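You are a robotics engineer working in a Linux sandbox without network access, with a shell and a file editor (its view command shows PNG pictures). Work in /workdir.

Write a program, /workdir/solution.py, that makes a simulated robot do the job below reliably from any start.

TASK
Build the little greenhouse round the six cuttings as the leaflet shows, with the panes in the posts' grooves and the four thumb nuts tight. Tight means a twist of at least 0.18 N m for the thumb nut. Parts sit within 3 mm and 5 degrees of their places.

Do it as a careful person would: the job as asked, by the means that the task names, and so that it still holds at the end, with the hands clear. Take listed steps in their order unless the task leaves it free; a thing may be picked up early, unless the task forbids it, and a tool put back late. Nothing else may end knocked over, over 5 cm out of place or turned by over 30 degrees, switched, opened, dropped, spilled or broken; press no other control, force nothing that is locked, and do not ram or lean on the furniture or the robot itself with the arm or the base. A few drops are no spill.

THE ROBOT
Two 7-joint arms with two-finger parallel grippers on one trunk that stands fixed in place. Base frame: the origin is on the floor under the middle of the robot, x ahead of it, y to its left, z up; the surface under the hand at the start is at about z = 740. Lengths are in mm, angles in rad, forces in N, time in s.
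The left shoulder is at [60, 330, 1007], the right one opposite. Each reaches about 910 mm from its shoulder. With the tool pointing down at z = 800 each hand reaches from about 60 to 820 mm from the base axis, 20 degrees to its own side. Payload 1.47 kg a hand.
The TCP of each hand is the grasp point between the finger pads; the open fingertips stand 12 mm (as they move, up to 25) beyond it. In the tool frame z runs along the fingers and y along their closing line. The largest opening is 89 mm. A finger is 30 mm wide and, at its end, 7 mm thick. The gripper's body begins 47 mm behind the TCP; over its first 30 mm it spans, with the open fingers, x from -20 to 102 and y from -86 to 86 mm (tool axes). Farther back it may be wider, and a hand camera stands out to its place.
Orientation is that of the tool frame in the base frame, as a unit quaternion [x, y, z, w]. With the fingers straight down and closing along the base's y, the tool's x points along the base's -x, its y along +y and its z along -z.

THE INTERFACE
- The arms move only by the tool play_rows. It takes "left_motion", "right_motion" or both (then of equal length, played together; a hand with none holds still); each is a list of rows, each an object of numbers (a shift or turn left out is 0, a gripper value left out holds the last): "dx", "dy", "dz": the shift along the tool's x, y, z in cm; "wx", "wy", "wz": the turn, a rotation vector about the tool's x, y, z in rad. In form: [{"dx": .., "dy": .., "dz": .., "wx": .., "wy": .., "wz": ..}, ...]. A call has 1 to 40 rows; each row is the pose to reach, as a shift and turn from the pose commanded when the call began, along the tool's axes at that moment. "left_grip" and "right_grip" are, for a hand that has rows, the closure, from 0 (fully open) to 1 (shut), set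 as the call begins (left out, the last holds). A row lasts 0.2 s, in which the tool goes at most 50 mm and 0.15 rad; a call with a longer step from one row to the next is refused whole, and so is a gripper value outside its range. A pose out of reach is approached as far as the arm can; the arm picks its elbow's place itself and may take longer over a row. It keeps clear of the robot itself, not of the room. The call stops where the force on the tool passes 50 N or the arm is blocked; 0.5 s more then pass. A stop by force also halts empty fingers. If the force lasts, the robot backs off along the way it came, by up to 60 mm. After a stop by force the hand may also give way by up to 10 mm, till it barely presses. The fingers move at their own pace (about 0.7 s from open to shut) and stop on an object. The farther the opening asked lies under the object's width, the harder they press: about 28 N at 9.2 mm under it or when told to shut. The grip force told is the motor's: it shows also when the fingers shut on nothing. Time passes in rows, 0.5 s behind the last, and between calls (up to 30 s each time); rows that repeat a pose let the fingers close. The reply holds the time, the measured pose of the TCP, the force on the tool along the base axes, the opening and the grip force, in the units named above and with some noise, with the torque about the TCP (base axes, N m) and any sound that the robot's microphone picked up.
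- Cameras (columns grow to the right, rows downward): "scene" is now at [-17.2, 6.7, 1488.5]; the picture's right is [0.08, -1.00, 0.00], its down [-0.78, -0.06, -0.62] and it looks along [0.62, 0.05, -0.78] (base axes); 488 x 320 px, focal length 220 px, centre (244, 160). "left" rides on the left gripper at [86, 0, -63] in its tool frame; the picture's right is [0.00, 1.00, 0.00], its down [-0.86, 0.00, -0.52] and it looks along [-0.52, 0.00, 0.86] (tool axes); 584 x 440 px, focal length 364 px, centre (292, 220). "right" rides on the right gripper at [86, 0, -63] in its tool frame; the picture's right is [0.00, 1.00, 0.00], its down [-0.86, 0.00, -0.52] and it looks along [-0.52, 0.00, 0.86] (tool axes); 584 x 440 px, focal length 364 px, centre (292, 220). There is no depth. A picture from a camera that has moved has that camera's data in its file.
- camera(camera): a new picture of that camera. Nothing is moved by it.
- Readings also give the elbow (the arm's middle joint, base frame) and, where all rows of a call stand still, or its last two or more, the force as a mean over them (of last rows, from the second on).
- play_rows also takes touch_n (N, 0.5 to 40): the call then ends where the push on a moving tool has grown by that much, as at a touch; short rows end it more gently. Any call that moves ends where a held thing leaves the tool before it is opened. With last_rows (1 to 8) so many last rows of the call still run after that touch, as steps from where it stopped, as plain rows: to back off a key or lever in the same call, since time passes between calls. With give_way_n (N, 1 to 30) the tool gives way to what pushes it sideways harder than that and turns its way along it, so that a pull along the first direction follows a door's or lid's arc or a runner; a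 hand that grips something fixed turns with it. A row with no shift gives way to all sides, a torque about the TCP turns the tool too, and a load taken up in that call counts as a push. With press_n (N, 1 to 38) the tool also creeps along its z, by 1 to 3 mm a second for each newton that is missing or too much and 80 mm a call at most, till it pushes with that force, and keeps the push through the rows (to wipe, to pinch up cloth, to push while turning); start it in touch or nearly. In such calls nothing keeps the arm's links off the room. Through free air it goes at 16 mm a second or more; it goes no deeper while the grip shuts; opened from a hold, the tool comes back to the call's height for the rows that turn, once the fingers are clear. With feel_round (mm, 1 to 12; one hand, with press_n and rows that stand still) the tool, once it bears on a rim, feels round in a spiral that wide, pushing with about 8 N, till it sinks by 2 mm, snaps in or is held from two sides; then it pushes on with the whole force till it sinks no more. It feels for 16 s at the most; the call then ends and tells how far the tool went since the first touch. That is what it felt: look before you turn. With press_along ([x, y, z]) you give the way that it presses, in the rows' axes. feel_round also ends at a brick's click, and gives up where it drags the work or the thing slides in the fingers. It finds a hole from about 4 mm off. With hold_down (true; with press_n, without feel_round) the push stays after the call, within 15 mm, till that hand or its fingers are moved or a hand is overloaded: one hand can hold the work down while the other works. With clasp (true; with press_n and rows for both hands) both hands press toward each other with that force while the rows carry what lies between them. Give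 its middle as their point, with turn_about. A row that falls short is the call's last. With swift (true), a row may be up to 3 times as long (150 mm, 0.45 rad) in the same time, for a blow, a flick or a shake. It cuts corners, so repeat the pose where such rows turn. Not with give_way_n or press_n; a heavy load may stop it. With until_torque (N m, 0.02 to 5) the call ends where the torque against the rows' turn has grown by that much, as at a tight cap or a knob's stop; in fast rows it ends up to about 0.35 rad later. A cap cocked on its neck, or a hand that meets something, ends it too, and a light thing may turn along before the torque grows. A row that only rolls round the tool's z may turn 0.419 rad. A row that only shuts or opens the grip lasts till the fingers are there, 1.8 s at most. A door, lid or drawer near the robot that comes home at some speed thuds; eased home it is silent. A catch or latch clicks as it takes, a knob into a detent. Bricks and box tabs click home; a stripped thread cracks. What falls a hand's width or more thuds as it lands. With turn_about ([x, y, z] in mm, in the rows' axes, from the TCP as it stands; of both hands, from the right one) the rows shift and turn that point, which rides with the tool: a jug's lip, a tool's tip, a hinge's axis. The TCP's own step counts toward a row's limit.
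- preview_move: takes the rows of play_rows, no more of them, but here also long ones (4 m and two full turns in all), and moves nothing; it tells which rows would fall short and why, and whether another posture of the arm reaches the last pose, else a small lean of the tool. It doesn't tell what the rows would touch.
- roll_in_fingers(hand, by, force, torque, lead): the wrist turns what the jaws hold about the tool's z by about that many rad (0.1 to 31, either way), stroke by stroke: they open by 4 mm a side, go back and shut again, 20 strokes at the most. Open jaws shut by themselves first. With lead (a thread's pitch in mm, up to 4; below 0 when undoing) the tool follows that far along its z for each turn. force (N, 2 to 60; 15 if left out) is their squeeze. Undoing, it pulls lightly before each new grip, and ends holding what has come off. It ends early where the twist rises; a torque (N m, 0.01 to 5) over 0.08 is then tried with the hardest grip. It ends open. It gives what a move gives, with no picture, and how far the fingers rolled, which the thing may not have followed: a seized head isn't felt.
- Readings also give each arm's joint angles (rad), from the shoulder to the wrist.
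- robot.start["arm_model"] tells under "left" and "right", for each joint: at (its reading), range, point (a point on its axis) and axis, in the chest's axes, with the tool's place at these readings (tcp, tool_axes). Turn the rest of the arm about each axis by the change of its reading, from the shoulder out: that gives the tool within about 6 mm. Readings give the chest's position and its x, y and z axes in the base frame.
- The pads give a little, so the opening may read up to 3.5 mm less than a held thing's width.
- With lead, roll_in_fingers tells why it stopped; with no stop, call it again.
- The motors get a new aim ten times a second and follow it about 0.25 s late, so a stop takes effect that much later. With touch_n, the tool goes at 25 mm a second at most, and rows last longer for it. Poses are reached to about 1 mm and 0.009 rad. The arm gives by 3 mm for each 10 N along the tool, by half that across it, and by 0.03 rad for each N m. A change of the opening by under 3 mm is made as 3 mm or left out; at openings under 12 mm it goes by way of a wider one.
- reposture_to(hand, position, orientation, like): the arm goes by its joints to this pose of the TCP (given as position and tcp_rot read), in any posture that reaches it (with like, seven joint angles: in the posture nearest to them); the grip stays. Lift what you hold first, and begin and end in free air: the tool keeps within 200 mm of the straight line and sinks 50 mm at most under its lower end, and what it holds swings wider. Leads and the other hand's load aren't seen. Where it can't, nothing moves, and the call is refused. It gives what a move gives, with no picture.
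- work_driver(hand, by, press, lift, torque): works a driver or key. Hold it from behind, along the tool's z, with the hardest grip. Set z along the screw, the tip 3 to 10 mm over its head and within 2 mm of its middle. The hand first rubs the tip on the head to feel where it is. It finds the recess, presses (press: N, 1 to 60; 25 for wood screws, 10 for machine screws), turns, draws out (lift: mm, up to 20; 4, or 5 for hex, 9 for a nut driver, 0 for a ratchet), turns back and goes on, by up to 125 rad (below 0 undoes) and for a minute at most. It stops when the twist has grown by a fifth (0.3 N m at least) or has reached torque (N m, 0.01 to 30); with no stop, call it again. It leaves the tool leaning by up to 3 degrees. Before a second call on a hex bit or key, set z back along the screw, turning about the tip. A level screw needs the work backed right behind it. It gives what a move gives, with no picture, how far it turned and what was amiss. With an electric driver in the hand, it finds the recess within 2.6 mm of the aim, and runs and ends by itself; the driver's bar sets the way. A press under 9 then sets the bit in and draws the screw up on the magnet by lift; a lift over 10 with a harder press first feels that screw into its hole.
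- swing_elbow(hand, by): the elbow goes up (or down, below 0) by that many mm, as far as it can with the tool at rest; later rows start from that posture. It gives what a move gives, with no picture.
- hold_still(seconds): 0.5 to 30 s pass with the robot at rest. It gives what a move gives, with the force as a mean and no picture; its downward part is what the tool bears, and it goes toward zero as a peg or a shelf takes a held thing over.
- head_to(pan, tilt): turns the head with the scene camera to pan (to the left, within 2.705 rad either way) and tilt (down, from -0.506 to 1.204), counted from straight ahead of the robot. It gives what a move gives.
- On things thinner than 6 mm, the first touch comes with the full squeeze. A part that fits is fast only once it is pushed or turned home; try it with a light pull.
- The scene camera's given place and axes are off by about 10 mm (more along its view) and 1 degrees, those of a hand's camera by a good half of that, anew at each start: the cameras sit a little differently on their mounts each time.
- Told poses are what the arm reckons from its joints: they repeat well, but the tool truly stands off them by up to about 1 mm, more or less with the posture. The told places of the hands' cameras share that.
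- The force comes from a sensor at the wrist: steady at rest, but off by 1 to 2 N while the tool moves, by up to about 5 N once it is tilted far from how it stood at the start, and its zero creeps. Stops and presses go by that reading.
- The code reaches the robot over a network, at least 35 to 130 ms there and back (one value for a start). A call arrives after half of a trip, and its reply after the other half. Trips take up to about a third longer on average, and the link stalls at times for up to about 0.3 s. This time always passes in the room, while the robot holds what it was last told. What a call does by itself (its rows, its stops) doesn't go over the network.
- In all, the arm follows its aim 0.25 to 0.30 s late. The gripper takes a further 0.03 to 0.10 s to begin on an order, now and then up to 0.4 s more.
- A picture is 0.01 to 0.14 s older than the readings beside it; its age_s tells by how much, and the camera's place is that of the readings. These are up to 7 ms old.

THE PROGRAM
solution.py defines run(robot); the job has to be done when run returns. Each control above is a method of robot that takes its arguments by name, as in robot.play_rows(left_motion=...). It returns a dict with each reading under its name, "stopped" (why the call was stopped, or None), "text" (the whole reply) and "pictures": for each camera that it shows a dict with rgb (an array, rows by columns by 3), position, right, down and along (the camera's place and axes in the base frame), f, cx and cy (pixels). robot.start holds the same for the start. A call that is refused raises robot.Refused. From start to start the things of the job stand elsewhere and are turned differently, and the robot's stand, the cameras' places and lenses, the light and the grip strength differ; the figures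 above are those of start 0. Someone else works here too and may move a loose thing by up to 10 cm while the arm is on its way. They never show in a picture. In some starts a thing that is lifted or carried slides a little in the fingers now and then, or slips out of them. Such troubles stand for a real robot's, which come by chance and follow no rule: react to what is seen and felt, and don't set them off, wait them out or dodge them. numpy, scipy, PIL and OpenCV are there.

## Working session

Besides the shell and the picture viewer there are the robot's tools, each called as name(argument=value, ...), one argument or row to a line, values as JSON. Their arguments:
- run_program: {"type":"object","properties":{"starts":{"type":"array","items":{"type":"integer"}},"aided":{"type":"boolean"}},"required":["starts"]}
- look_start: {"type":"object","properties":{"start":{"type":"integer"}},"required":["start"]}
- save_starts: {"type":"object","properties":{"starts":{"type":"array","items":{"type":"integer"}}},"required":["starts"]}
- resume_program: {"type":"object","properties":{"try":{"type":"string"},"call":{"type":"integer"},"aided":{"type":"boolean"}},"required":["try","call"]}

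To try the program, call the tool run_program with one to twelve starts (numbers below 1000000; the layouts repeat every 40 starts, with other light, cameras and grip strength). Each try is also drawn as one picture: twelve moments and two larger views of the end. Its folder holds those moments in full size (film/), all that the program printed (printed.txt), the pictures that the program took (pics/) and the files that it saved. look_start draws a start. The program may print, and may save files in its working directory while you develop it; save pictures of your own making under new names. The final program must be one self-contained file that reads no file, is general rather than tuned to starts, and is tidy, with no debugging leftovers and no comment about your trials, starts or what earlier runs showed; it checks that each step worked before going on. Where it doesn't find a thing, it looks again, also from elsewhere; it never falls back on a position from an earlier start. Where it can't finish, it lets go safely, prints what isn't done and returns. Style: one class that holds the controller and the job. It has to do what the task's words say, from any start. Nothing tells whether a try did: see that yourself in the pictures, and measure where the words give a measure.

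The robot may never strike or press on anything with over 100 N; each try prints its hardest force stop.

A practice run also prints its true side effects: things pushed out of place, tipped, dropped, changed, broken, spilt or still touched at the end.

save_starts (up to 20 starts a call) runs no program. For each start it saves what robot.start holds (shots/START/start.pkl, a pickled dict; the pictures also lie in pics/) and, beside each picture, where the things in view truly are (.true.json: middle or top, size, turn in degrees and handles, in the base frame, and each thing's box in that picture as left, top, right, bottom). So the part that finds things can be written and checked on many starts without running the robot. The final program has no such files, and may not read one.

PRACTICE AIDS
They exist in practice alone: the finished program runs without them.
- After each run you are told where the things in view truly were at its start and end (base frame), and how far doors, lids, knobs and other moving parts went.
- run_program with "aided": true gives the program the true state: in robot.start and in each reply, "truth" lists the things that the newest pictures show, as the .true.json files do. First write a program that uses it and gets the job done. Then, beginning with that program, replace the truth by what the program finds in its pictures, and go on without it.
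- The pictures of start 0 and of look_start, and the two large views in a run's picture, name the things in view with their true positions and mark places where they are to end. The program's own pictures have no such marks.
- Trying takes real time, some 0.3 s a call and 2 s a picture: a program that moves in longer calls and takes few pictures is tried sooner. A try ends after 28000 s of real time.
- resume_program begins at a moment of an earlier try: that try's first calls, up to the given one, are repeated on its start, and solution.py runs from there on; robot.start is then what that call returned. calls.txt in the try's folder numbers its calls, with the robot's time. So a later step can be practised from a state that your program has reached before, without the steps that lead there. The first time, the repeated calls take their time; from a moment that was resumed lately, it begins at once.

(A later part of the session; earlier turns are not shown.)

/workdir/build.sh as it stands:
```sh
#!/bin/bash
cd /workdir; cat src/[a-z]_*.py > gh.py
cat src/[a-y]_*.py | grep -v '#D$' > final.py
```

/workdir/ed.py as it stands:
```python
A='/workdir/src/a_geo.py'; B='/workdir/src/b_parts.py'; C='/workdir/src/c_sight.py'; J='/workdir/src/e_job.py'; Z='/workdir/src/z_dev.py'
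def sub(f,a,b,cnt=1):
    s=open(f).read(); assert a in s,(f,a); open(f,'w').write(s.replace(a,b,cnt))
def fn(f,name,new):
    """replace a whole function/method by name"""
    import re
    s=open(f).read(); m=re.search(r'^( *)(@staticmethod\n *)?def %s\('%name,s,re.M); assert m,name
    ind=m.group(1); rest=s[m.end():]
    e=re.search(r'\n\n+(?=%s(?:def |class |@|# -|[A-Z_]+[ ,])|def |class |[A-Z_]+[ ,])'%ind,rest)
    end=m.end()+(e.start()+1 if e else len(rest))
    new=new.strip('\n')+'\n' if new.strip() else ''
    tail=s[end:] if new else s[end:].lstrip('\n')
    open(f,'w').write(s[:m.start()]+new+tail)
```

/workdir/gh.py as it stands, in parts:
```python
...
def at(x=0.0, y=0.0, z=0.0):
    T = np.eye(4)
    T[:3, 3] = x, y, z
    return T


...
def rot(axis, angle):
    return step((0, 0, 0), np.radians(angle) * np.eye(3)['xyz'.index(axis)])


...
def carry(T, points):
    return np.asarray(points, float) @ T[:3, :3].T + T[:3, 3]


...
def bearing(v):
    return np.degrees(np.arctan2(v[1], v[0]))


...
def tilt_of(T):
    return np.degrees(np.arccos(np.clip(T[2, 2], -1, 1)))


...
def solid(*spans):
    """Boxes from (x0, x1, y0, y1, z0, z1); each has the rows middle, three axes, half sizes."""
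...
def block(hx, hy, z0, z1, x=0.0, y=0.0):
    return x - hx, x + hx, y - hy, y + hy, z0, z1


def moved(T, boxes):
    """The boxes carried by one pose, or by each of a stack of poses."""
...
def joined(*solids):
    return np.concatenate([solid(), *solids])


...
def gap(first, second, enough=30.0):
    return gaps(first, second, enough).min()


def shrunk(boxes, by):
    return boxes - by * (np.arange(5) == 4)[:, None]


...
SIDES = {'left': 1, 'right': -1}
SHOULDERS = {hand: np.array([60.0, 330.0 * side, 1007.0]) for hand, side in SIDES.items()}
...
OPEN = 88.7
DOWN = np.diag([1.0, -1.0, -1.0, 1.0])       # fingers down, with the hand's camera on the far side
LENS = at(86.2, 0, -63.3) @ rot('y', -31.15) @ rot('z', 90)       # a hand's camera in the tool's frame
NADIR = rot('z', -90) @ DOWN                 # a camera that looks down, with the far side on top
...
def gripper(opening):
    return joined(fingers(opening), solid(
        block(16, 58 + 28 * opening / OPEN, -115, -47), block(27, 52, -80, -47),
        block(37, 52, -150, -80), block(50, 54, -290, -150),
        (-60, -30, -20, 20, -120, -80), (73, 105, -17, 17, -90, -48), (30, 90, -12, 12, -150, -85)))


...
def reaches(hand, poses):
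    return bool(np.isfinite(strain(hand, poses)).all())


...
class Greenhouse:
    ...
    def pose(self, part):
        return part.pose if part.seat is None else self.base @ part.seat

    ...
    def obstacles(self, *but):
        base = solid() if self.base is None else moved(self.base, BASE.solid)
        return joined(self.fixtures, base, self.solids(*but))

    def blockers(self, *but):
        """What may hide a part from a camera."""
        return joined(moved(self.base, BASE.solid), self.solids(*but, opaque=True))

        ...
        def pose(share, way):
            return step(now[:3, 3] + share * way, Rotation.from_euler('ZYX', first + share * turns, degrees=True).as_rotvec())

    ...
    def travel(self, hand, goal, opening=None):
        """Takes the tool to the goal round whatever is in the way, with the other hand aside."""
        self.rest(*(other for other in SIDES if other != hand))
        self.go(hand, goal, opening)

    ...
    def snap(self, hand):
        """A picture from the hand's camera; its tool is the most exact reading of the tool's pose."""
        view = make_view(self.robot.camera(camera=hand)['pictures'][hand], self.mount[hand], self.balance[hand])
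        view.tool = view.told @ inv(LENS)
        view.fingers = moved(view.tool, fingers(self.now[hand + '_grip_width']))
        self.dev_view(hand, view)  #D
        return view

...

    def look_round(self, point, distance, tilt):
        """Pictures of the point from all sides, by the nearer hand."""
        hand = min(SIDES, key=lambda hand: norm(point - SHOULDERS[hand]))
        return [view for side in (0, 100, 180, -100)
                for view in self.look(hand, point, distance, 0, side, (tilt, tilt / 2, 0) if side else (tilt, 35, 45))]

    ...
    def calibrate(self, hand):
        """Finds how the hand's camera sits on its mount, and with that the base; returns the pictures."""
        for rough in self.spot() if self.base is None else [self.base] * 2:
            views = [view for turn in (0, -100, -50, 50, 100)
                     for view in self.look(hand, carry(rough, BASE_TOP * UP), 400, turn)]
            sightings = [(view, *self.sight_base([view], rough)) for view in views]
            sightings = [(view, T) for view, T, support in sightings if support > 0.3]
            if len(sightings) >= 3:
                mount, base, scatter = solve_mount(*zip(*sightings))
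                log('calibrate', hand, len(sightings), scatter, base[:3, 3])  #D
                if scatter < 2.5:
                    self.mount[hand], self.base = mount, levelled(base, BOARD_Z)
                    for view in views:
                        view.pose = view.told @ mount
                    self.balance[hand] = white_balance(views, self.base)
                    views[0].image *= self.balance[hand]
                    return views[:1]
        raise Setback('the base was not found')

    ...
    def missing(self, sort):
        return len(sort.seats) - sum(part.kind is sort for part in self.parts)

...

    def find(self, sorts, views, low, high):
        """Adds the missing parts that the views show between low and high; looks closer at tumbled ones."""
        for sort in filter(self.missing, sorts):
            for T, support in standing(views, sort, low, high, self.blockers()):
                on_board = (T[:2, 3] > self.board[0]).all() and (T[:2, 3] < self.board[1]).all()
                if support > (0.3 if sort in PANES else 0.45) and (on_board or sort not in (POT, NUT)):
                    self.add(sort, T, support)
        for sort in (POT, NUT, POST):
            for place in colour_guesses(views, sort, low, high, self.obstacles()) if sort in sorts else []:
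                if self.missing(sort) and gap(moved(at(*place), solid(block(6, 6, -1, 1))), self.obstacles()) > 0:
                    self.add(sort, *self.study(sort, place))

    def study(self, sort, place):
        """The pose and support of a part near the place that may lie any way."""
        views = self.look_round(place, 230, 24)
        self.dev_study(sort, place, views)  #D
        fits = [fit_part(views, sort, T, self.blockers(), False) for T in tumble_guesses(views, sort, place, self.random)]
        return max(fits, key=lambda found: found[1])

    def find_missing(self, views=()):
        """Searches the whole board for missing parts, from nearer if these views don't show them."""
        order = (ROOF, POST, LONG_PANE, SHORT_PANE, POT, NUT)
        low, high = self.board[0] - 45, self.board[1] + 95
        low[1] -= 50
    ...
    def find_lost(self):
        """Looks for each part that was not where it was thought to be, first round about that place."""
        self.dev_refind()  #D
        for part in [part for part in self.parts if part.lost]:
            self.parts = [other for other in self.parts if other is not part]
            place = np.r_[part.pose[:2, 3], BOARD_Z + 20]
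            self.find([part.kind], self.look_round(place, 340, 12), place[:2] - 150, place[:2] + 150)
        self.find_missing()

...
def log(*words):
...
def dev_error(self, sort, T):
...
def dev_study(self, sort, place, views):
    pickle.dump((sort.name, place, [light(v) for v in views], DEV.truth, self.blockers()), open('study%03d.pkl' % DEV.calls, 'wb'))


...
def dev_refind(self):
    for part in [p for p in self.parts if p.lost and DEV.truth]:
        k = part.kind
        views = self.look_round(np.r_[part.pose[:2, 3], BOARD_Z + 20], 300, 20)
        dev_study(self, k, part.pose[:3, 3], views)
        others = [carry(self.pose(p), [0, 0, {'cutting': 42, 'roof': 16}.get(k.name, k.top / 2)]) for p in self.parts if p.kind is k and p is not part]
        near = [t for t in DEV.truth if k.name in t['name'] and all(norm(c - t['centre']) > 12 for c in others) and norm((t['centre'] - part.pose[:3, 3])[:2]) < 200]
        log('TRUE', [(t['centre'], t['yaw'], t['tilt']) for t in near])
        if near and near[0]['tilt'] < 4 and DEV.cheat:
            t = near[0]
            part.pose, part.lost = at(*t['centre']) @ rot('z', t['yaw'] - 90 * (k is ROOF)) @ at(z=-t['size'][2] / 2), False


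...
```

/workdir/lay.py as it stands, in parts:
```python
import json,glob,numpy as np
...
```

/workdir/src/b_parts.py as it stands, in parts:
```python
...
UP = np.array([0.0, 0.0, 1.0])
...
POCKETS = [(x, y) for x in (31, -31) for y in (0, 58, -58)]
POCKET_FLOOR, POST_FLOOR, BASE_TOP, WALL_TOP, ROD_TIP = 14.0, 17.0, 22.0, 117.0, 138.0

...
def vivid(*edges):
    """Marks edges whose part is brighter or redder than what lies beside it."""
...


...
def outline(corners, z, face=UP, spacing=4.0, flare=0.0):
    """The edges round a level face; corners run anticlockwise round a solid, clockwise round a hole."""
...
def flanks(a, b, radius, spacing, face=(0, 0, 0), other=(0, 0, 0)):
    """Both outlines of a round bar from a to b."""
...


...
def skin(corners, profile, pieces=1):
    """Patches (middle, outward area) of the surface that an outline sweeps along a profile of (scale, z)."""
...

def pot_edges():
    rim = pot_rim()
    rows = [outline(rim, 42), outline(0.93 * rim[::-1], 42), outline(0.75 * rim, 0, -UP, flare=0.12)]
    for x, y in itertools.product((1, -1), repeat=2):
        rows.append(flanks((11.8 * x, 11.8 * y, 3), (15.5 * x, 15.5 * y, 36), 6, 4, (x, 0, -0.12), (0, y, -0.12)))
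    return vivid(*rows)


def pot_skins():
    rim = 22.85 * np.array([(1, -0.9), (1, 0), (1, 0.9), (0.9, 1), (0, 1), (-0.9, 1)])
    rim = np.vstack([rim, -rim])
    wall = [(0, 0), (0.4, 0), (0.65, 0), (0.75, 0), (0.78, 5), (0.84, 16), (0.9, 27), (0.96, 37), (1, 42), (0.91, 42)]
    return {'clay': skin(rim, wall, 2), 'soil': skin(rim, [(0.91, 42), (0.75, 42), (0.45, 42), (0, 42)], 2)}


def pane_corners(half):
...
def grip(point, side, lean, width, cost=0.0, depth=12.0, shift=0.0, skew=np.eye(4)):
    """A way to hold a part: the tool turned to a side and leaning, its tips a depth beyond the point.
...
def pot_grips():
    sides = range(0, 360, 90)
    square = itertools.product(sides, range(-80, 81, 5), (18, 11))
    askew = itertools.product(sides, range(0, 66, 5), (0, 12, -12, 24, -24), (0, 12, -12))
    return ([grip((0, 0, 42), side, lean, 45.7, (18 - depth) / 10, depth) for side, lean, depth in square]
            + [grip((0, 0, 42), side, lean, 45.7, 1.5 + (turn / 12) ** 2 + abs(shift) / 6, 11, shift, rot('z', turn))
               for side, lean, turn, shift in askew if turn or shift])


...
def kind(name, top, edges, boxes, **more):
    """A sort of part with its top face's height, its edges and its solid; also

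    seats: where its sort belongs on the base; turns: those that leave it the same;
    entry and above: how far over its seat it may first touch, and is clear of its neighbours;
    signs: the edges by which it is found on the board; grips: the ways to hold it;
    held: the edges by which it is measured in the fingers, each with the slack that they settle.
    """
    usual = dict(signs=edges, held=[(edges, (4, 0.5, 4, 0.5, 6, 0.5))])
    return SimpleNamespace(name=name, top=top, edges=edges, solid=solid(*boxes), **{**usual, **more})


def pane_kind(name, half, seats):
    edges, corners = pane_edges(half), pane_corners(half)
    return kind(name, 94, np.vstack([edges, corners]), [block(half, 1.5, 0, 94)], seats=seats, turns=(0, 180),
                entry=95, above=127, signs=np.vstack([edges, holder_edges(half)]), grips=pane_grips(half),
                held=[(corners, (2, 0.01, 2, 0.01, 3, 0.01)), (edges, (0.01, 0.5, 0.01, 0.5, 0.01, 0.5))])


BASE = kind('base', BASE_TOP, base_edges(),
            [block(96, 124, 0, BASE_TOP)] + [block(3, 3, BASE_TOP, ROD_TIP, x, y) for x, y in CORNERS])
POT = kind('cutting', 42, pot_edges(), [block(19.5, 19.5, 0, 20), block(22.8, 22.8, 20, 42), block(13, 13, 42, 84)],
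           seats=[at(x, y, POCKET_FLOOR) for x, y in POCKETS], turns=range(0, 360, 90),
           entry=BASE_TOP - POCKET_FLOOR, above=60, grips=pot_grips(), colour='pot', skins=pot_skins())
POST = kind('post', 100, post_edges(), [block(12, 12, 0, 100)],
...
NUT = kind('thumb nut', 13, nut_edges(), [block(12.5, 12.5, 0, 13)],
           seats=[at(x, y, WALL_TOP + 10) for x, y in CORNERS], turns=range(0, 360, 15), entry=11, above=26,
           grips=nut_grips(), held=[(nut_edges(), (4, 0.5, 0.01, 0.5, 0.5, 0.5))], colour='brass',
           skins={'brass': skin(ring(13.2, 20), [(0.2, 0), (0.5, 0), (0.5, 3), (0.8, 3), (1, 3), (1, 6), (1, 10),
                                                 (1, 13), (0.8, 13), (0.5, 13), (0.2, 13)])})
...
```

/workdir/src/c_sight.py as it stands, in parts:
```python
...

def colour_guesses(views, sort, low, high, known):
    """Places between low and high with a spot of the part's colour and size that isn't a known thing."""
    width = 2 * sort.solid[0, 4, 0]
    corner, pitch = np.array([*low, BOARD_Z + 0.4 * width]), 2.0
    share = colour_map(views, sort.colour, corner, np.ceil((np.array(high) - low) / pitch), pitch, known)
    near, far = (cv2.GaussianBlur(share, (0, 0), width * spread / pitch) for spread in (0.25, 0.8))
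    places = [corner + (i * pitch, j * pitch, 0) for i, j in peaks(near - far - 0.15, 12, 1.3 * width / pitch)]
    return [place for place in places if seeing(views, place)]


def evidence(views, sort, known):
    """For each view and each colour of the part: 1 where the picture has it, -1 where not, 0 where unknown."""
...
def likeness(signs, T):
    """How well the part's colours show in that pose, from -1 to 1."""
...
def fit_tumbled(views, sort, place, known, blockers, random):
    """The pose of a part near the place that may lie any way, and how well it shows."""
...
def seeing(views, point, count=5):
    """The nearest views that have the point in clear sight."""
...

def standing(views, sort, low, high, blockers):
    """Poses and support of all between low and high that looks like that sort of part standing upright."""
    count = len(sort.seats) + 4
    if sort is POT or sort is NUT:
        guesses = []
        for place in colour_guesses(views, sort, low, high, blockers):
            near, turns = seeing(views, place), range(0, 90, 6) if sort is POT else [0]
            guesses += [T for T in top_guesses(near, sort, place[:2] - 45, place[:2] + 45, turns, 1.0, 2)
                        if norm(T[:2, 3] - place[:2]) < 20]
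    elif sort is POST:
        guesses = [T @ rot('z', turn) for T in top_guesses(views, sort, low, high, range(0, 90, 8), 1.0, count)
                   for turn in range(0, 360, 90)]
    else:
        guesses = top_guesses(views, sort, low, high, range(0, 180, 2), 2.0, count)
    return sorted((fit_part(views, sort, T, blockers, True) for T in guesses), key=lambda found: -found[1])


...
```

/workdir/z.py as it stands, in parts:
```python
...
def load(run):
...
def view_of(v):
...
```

View /workdir/v/a.png

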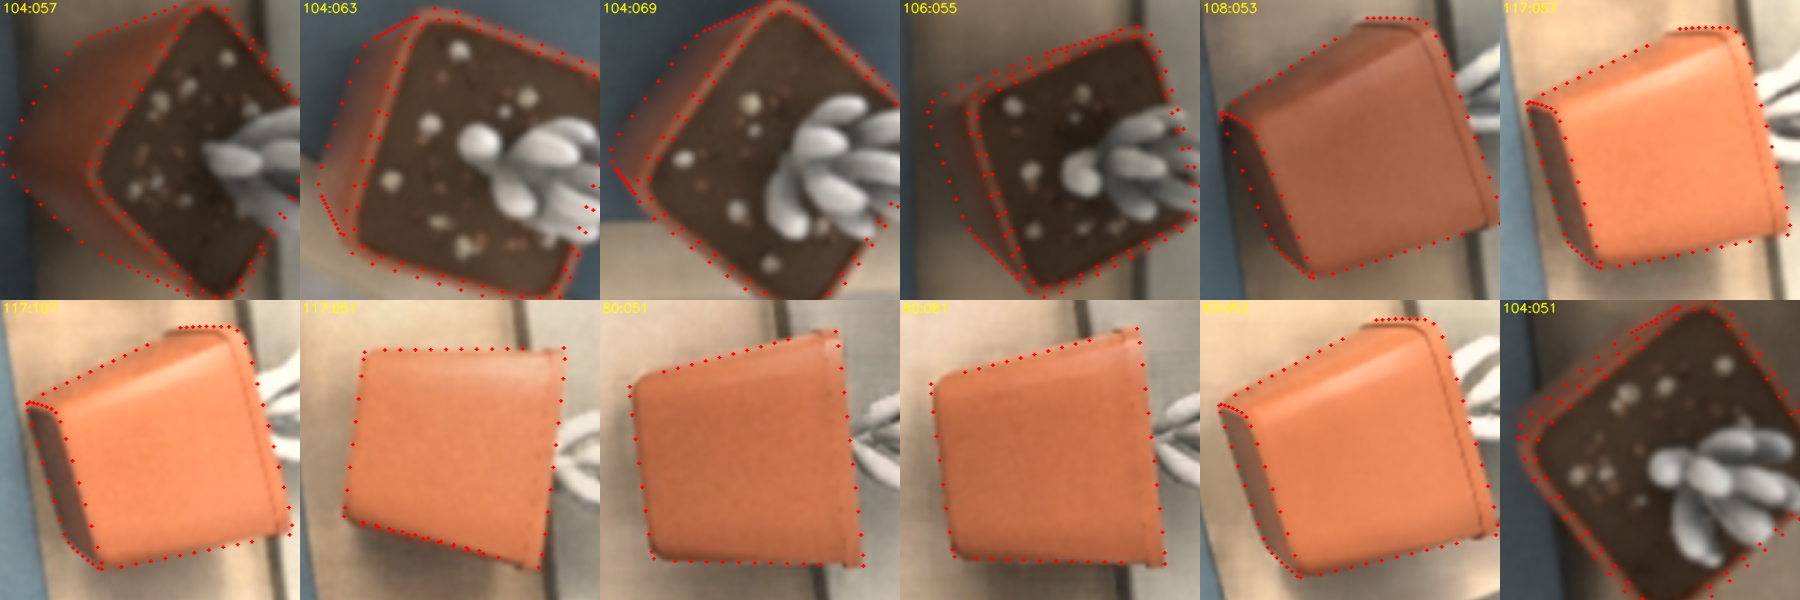

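```bash
cd /workdir && cat > e1.py <<'EOF'
from ed import *
fn(B,'pot_rim','''
def rounded(half, corner):
    """A square with rounded corners and sides that bulge a little."""
    side = half - 0.25
    points = np.outer(1j ** np.arange(4), [half, side + (half - corner) * 1j, (side - 0.29 * corner) * (1 + 1j),
                                           half - corner + side * 1j]).ravel()
    return np.c_[points.real, points.imag]
''')
fn(B,'pot_edges','''
def pot_edges():
    rim = rounded(23.1, 5.5)
    inner = outline(0.93 * rim[::-1], POT_HEIGHT)
    inner[:, 9:12] = UP + 1e-3 * inner[:, 9:12]
    rows = [outline(rim, POT_HEIGHT), inner, outline(rounded(17.5, 3.7), 0, -UP, flare=0.12)]
    for x, y in itertools.product((1, -1), repeat=2):
        rows.append(flanks((13.9 * x, 13.9 * y, 3), (17.7 * x, 17.7 * y, 34), 3.7, 4, (x, 0, -0.12), (0, y, -0.12)))
    return vivid(*rows)
''')
fn(B,'pot_skins','''
def pot_skins():
    rim = 23 * np.array([(1, -0.88), (1, 0), (1, 0.88), (0.88, 1), (0, 1), (-0.88, 1)])
    rim = np.vstack([rim, -rim])
    wall = [(0, 0), (0.4, 0), (0.65, 0), (0.76, 0), (0.79, 5), (0.84, 15), (0.9, 26), (0.95, 36), (1, 40), (0.91, 40)]
    return {'clay': skin(rim, wall, 2), 'soil': skin(rim, [(0.91, 40), (0.75, 40), (0.45, 40), (0, 40)], 2)}
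''')
sub(B,"POCKET_FLOOR, POST_FLOOR","POT_HEIGHT = 40.0\nPOCKET_FLOOR, POST_FLOOR")
sub(B,"grip((0, 0, 42), side, lean, 45.7, (18 - depth) / 10, depth)","grip((0, 0, POT_HEIGHT), side, lean, 46.0, (18 - depth) / 10, depth)")
sub(B,"grip((0, 0, 42), side, lean, 45.7, 1.5","grip((0, 0, POT_HEIGHT), side, lean, 46.0, 1.5")
sub(B,"POT = kind('cutting', 42, pot_edges(), [block(19.5, 19.5, 0, 20), block(22.8, 22.8, 20, 42), block(13, 13, 42, 84)],",
"POT = kind('cutting', POT_HEIGHT, pot_edges(),\n           [block(19.8, 19.8, 0, 20), block(23, 23, 20, POT_HEIGHT), block(13, 13, POT_HEIGHT, 84)],")
fn(J,'look','''
    def viewpoint(self, hand, point, distance, turn, slant):
        """A pose of the tool from which its camera sees the point, leaning no more than it must; or None.

        With no slant the camera looks straight down; with the camera's own slant the fingers do.
        """
        toward, things = at(*point) @ rot('z', bearing(point - SHOULDERS[hand])), self.obstacles()
        for tilt in (0, 10, -10, 20, -20, 30, 40):
            T = toward @ rot('y', -tilt) @ rot('z', turn) @ rot('y', slant) @ at(z=distance) @ NADIR @ inv(LENS)
            if reaches(hand, [T, T @ at(z=10)]) and gap(moved(T, gripper(OPEN)), things) > 15:
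                return T
        return None

    def look(self, hand, point, distance, turns=(0,), slant=0.0):
        """Pictures of the point with the camera turned these ways, as far as the hand gets there."""
        views = []
        for turn in turns:
            T = self.viewpoint(hand, np.array(point, float), distance, turn, slant)
            try:
                if T is not None:
                    self.travel(hand, T, OPEN)
                    views.append(self.snap(hand))
            except Setback:
                pass
        return views
''')
fn(J,'look_round','''
    def look_round(self, point, distance):
        """Pictures of the point from all sides, by the hand that gets round it best."""
        turns = (-130, -60, 0, 60, 130)
        hands = sorted(SIDES, key=lambda hand: norm(point - SHOULDERS[hand]))
        hand = min(hands, key=lambda hand: max(1, sum(self.viewpoint(hand, point, distance, turn, SLANT) is None
                                                      for turn in turns)))
        return self.look(hand, point, distance, turns, SLANT)
''')
sub(A,"LENS = at(86.2, 0, -63.3) @ rot('y', -31.15)","SLANT = 31.15\nLENS = at(86.2, 0, -63.3) @ rot('y', -SLANT)")
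sub(J,'''            views = [view for turn in (0, -100, -50, 50, 100)
                     for view in self.look(hand, carry(rough, BASE_TOP * UP), 400, turn)]
''','''            views = self.look(hand, carry(rough, BASE_TOP * UP), 400, (0, -100, -50, 50, 100))
''')
fn(J,'add','''
    def add(self, sort, T):
        """Takes a sighting for a missing part if nothing else is known to be there."""
        clear = gap(moved(T, shrunk(sort.solid, 4)), self.obstacles()) > 0
        self.missing(sort) and log('  add', sort.name, clear, T[:3, 3] - self.base[:3, 3], tilt_of(T), self.dev_error(sort, T))  #D
        if self.missing(sort) and clear:
            self.parts.append(SimpleNamespace(kind=sort, pose=T, seat=None, lost=False, in_hand=None, width=None))

    def alike(self, sort):
        """The known things that have that sort's colour."""
        return joined(*[moved(self.pose(part), sort.solid) for part in self.parts if part.kind is sort])
''')
fn(J,'find','''
    def find(self, sorts, views, low, high):
        """Adds the missing parts that the views show between low and high; looks closer at tumbled ones."""
        for sort in filter(self.missing, sorts):
            for T, support in standing(views, sort, low, high, self.alike(sort), self.blockers()):
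                on_board = (T[:2, 3] > self.board[0] + 3).all() and (T[:2, 3] < self.board[1] - 3).all()
                support > 0.25 and self.missing(sort) and log('  standing', sort.name, support, on_board)  #D
                if support > sort.enough and (on_board or sort not in (POT, NUT)):
                    self.add(sort, T)
        for sort in (POT, NUT):
            seen = []
            while sort in sorts and self.missing(sort) and len(seen) < 6:
                places = [place for place in colour_guesses(views, sort, low, high, self.alike(sort))
                          if all(norm(place - other) > 25 for other in seen)]
                if not places:
                    break
                seen.append(places[0])
                self.study(sort, places[0])
''')
fn(J,'study','''
    def study(self, sort, place):
        """Looks closely for a missing part near the place that may lie any way."""
        views = self.look_round(place, 230)
        self.dev_study(sort, place, views)  #D
        if len(views) >= 2:
            T, support, like = fit_tumbled(views, sort, place, self.alike(sort), self.blockers(), self.random)
            log('  study', sort.name, len(views), place - self.base[:3, 3], support, like)  #D
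            if support > 0.3 and like > 0.2:
                self.add(sort, T)
''')
sub(J,"self.look_round(place, 340, 12)","self.look_round(place, 340)")
sub(Z,"BOARD_Z + 20], 300, 20)","BOARD_Z + 20], 300)")
sub(C,"def standing(views, sort, low, high, blockers):","def standing(views, sort, low, high, known, blockers):")
sub(C,"colour_guesses(views, sort, low, high, blockers):\n            near","colour_guesses(views, sort, low, high, known):\n            near")
sub(B,"usual = dict(signs=edges,","usual = dict(signs=edges, enough=0.45,")
sub(B,"signs: the edges by which it is found on the board;","signs, enough: the edges by which it is found on the board, and the support that they need;\n    colour, skins: its colour as a whole and patch by patch;")
sub(B,"entry=95, above=127,","entry=95, above=127, enough=0.3,")
sub(B,"colour='pot',","enough=0.36,\n           colour='pot',")
EOF
python3 e1.py; ./build.sh; cat > t.py <<'EOF'
from z import *
print((rot('y',SLANT)@NADIR@inv(LENS))[:3,:3])
for run in ('22:104','22:106','22:80','22:83','22:116','22:117','22:108'):
    V=load(run); vs=[view_of(v) for n,v in V.items() if n<=47 and (n==8 or 17<=n<=29 or n>37)]
    base=V[47]['base']; low,high=base[:2,3]+(-249,-545),base[:2,3]+(447,543)
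    for sort in (POT,NUT):
        out=[]
        for p in colour_guesses(vs,sort,low,high,solid()):
            f=standing(vs,sort,p[:2]-30,p[:2]+30,solid(),moved(base,BASE.solid))
            out.append('(%d,%d)%s'%(*(p[:2]-base[:2,3]),'%.2f/%.2f'%(f[0][1],likeness(evidence(seeing(vs,p),sort,solid()),f[0][0])) if f else '-'))
        print(run,*out)
EOF
OMP_NUM_THREADS=1 python3 t.py
```

```text
[[ 1.  0.  0.]
 [-0. -1. -0.]
 [ 0. -0. -1.]]
22:104 (21,-461)- (-65,-459)0.25/0.21 (-183,-139)0.47/0.19 (-175,-377)0.48/0.23 (-161,-1)0.34/0.05 (-97,-385)0.55/0.25 (105,-545)0.14/0.13
22:104 (69,177)0.50/0.49 (-213,257)0.30/0.14 (-93,381)0.79/0.08 (-95,167)0.52/-0.12 (287,23)- (259,101)0.09/-0.85
22:106 (-173,-269)0.51/0.23 (205,-285)0.52/0.18 (-39,-461)0.20/0.15 (-165,-377)0.50/0.19 (-129,-133)0.53/0.16 (17,-173)0.47/0.17 (337,-43)- (105,-545)0.15/0.06
22:106 (-213,41)0.33/0.45 (-53,-325)0.71/0.42 (-73,-211)0.63/0.29 (-93,177)0.55/0.29 (293,17)-
22:80 (-9,-485)0.19/-0.60 (-161,-285)0.78/0.37 (-73,-343)0.74/0.40 (31,-177)0.62/0.25 (-155,-389)0.74/0.32 (183,-323)0.75/0.36 (107,-545)-
22:80 (-51,-165)0.57/0.50 (-91,176)0.61/0.43 (-155,-153)0.73/0.42 (-211,14)0.17/-0.13 (-59,379)- (119,393)- (65,297)- (-51,313)- (91,471)- (81,325)- (-75,351)- (135,421)-
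22:83 (-175,-479)0.28/-0.12 (-163,-233)0.52/0.14 (-73,-303)0.66/0.21 (-39,-195)0.63/0.22 (17,-419)0.77/0.32 (-135,-335)0.81/0.35
22:83 (-201,70)0.79/0.71 (-169,146)0.83/0.20 (109,-177)0.54/0.20 (-211,-97)0.27/-0.07 (-211,-455)- (257,96)- (-167,-545)- (-119,-471)- (253,-477)-
22:116 (-163,-487)0.22/-0.74 (-77,-485)0.13/-0.57 (-179,-253)0.57/0.33 (-175,-149)0.60/0.30 (-29,-197)0.52/0.13 (185,-361)0.61/0.05 (91,-545)0.17/0.09
22:116 (-189,147)0.79/0.59 (-191,-66)0.66/0.41 (95,191)0.53/0.22 (-105,-157)0.58/0.10 (297,7)- (-155,391)- (257,95)0.20/-0.70 (257,-58)- (-23,-473)- (-29,405)- (31,-473)- (-9,299)-
22:117 (-29,-477)0.22/-0.17 (-121,-473)0.28/-0.06 (-179,-305)0.70/0.31 (-179,-391)0.72/0.30 (-73,-271)0.59/0.30 (7,-181)0.55/0.22 (105,-545)-
22:117 (-5,201)0.79/0.65 (-91,153)0.62/0.64 (-187,-157)0.80/0.66 (-185,99)0.64/0.46 (-203,-467)- (357,-431)0.16/-0.62 (359,-355)- (355,-489)- (285,-469)- (257,93)0.14/-0.76 (257,-56)0.20/-0.83
22:108 (-59,-473)0.18/-0.57 (-171,-287)0.70/0.37 (191,-303)0.72/0.19 (29,-429)0.53/0.22 (-187,-47)0.45/0.08 (-77,-167)0.42/-0.11 (335,-83)-
22:108 (23,-163)0.50/0.32 (-191,-139)0.81/0.51 (-167,154)0.48/0.30 (-209,339)0.15/-0.25 (299,0)- (255,-53)0.21/-0.64 (257,90)0.12/-0.63
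```

```bash
cd /workdir && cat > e1.py <<'EOF'
from ed import *
sub(J,'''                          if all(norm(place - other) > 25 for other in seen)]''','''                          if all(norm(place - other) > 25 for other in seen)
                          and gap(moved(at(*place), solid(block(1, 1, 0, 1))), self.fixtures) > 0]''')
EOF
python3 e1.py; ./build.sh; cat sims.sh; bash sims.sh 2>&1 | cut -c1-200
```

```text
python3 sim.py $(seq 0 2 39) > /tmp/s1.txt 2>&1 & python3 sim.py $(seq 1 2 39) > /tmp/s2.txt 2>&1; wait; cat /tmp/s1.txt /tmp/s2.txt | sort -n
Still running in the background as job /tmp/bash_jobs.1000/66babccad31e (pid 4768).
```

```bash
cat /tmp/s1.txt /tmp/s2.txt | sort -n | cut -c1-170; uptime; ps aux --sort=-%cpu | head -4 | cut -c1-150
```

```text
0 (615,65) drag15 c*r5:3 c*r0:1 c*r0:1 c*r0:1 c*r0:1 c*r0:1 c*r0:1 c*r0:1 c*r0:1 c*r0:1 c*r0:1 c*r0:1 c*r0:1 c*r0:1 c*r0:1 c*r0:1 c*r0:1 c*r0:1 c*r0:1 c*r0:1 FAIL too man
1 (715,15) n*l0:3 drag95 c*r5:2 c*r0:1 c*r0:1 c*r0:1 c*r0:1 c*r0:1 c*r0:1 c*r0:1 c*r0:1 c*r0:1 c*r0:1 c*r0:1 c*r0:1 c*r0:1 c*r0:1 c*r0:1 c*r0:1 c*r0:1 c*r0:1 c*r0:1 FAIL 
2 (715,65) drag115 c*r-5:6 c*r0:5 c*r0:5 c*r0:5 c*r0:5 c*r0:5 c*r0:5 c*r0:5 c*r0:5 c*r0:5 c*r0:5 c*r0:5 c*r0:5 c*r0:5 c*r0:5 c*r0:5 c*r0:5 c*r0:5 c*r0:5 c*r0:5 c*r0:5 FAI
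3 (715,15) drag95 c*r10:10 c*l5:3 c*l0:1 c*l0:1 c*l0:1 c*l0:1 c*l0:1 c*l0:1 c*l0:1 c*l0:1 c*l0:1 c*l0:1 c*l0:1 c*l0:1 c*l0:1 c*l0:1 c*l0:1 c*l0:1 c*l0:1 c*l0:1 FAIL too m
4 (715,-35) n*r0:4 drag100 c*r5:1 c*r0:1 c*r0:1 c*r0:1 c*r0:1 c*r0:1 c*r0:1 c*r0:1 c*r0:1 c*r0:1 c*r0:1 c*r0:1 c*r0:1 c*r0:1 c*r0:1 c*r0:1 c*r0:1 c*r0:1 c*r0:1 c*r0:1 FAI
5 (715,-35) n*r0:3 drag100 c*r5:1 c*r0:1 c*r0:1 c*r0:1 c*r0:1 c*r0:1 c*r0:1 c*r0:1 c*r0:1 c*r0:1 c*r0:1 c*r0:1 c*r0:1 c*r0:1 c*r0:1 c*r0:1 c*r0:1 c*r0:1 c*r0:1 c*r0:1 FAI
6 (665,115) drag80 c*r0:2 c*r0:1 c*r0:1 c*r0:1 c*r0:1 c*r0:1 c*r0:1 c*r0:1 c*r0:1 c*r0:1 c*r0:1 c*r0:1 c*r0:1 c*r0:1 c*r0:1 c*r0:1 c*r0:1 c*r0:1 c*r0:1 c*r0:1 c*r0:1 FAIL
7 (665,65) drag65 c*r0:2 c*r0:1 c*r0:1 c*r0:1 c*r0:1 c*r0:1 c*r0:1 c*r0:1 c*r0:1 c*r0:1 c*r0:1 c*r0:1 c*r0:1 c*r0:1 c*r0:1 c*r0:1 c*r0:1 c*r0:1 c*r0:1 c*r0:1 c*r0:1 FAIL 
8 (665,-35) drag50 c*r5:1 c*r0:1 c*r0:1 c*r0:1 c*r0:1 c*r0:1 c*r0:1 c*r0:1 c*r0:1 c*r0:1 c*r0:1 c*r0:1 c*r0:1 c*r0:1 c*r0:1 c*r0:1 c*r0:1 c*r0:1 c*r0:1 c*r0:1 FAIL too ma
9 (715,-35) drag100 c*r-5:2 c*r0:1 c*r0:1 c*r0:1 c*r0:1 c*r0:1 c*r0:1 c*r0:1 c*r0:1 c*r0:1 c*r0:1 c*r0:1 c*r0:1 c*r0:1 c*r0:1 c*r0:1 c*r0:1 c*r0:1 c*r0:1 c*r0:1 FAIL too 
10 (615,-35) c*r0:1 c*r0:1 c*r0:1 c*r0:1 c*r0:1 c*r0:1 c*r0:1 c*r0:1 c*r0:1 c*r0:1 c*r0:1 c*r0:1 c*r0:1 c*r0:1 c*r0:1 c*r0:1 c*r0:1 c*r0:1 c*r0:1 c*r0:1 FAIL too many set
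11 (615,65) drag15 c*r5:1 c*r0:1 c*r0:1 c*r0:1 c*r0:1 c*r0:1 c*r0:1 c*r0:1 c*r0:1 c*r0:1 c*r0:1 c*r0:1 c*r0:1 c*r0:1 c*r0:1 c*r0:1 c*r0:1 c*r0:1 c*r0:1 c*r0:1 c*r0:1 FAIL
12 (715,-35) drag100 c*r10:2 c*r5:1 c*r0:1 c*r0:1 c*r0:1 c*r0:1 c*r0:1 c*r0:1 c*r0:1 c*r0:1 c*r0:1 c*r0:1 c*r0:1 c*r0:1 c*r0:1 c*r0:1 c*r0:1 c*r0:1 c*r0:1 c*r0:1 FAIL too
13 (665,15) drag45 c*r5:2 c*r0:1 c*r0:1 c*r0:1 c*r0:1 c*r0:1 c*r0:1 c*r0:1 c*r0:1 c*r0:1 c*r0:1 c*r0:1 c*r0:1 c*r0:1 c*r0:1 c*r0:1 c*r0:1 c*r0:1 c*r0:1 c*r0:1 c*r0:1 FAIL
14 (565,-85) c*r5:1 c*r5:1 c*r5:1 c*r5:1 c*r5:1 c*r5:1 c*r5:1 c*r5:1 c*r5:1 c*r5:1 c*r5:1 c*r5:1 c*r5:1 c*r5:1 c*r5:1 c*r5:1 c*r5:1 c*r5:1 c*r5:1 c*r5:1 FAIL too many set
15 (665,115) drag80 c*r5:1 c*r0:1 c*r0:1 c*r0:1 c*r0:1 c*r0:1 c*r0:1 c*r0:1 c*r0:1 c*r0:1 c*r0:1 c*r0:1 c*r0:1 c*r0:1 c*r0:1 c*r0:1 c*r0:1 c*r0:1 c*r0:1 c*r0:1 c*r0:1 FAI
16 (615,15) c*r5:4 c*l0:2 c*l0:2 c*l0:2 c*l0:2 c*l0:2 c*l0:2 c*l0:2 c*l0:2 c*l0:2 c*l0:2 c*l0:2 c*l0:2 c*l0:2 c*l0:2 c*l0:2 c*l0:2 c*l0:2 c*l0:2 c*l0:2 FAIL too many setb
17 (665,115) n*l0:3 drag80 c*l30~12:8 c*r0:1 c*r0:1 c*r0:1 c*r0:1 c*r0:1 c*r0:1 c*r0:1 c*r0:1 c*r0:1 c*r0:1 c*r0:1 c*r0:1 c*r0:1 c*r0:1 c*r0:1 c*r0:1 c*r0:1 c*r0:1 c*r0:1
18 (715,65) drag115 cr5~12:6 c*r-80:26 c*l0:4 c*l0:3 c*l0:3 c*l0:3 c*l0:3 c*l0:3 c*l0:3 c*l0:3 c*l0:3 c*l0:3 c*l0:3 c*l0:3 c*l0:3 c*l0:3 c*l0:3 c*l0:3 c*l0:3 c*l0:3 c*l0:
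19 (615,115) drag30 c*r5:1 c*r0:1 c*r0:1 c*r0:1 c*r0:1 c*r0:1 c*r0:1 c*r0:1 c*r0:1 c*r0:1 c*r0:1 c*r0:1 c*r0:1 c*r0:1 c*r0:1 c*r0:1 c*r0:1 c*r0:1 c*r0:1 c*r0:1 c*r0:1 FAI
20 (565,-85) c*r-5:2 c*r0:1 c*r0:1 c*r0:1 c*r0:1 c*r0:1 c*r0:1 c*r0:1 c*r0:1 c*r0:1 c*r0:1 c*r0:1 c*r0:1 c*r0:1 c*r0:1 c*r0:1 c*r0:1 c*r0:1 c*r0:1 c*r0:1 FAIL too many se
21 (665,15) drag45 c*r0:1 c*r0:1 c*r0:1 c*r0:1 c*r0:1 c*r0:1 c*r0:1 c*r0:1 c*r0:1 c*r0:1 c*r0:1 c*r0:1 c*r0:1 c*r0:1 c*r0:1 c*r0:1 c*r0:1 c*r0:1 c*r0:1 c*r0:1 FAIL too ma
22 (565,115) c*r5:2 c*l0:1 c*l0:1 c*l0:1 c*l0:1 c*l0:1 c*l0:1 c*l0:1 c*l0:1 c*l0:1 c*l0:1 c*l0:1 c*l0:1 c*l0:1 c*l0:1 c*l0:1 c*l0:1 c*l0:1 c*l0:1 c*l0:1 FAIL too many set
24 (715,65) drag115 c*r0:6 c*l0:4 c*l0:3 c*l0:3 c*l0:3 c*l0:3 c*l0:3 c*l0:3 c*l0:3 c*l0:3 c*l0:3 c*l0:3 c*l0:3 c*l0:3 c*l0:3 c*l0:3 c*l0:3 c*l0:3 c*l0:3 c*l0:3 c*l0:3 FAI
26 (565,115) c*r-5:1 c*r0:1 c*r0:1 c*r0:1 c*r0:1 c*r0:1 c*r0:1 c*r0:1 c*r0:1 c*r0:1 c*r0:1 c*r0:1 c*r0:1 c*r0:1 c*r0:1 c*r0:1 c*r0:1 c*r0:1 c*r0:1 c*r0:1 FAIL too many se
28 (565,65) c*l-5:1 c*r0:1 c*r0:1 c*r0:1 c*r0:1 c*r0:1 c*r0:1 c*r0:1 c*r0:1 c*r0:1 c*r0:1 c*r0:1 c*r0:1 c*r0:1 c*r0:1 c*r0:1 c*r0:1 c*r0:1 c*r0:1 c*r0:1 FAIL too many set
 20:46:47 up  3:20,  0 users,  load average: 2.03, 1.85, 1.20
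USER       PID %CPU %MEM    VSZ   RSS TTY      STAT START   TIME COMMAND
```

```bash
kill -- -4768 2>/dev/null; cd /workdir; ps aux | grep -c "sim.py"; wc -l src/*.py
```

```text
1
  226 src/a_geo.py
  265 src/b_parts.py
  356 src/c_sight.py
  769 src/e_job.py
  125 src/z_dev.py
 1741 total
```

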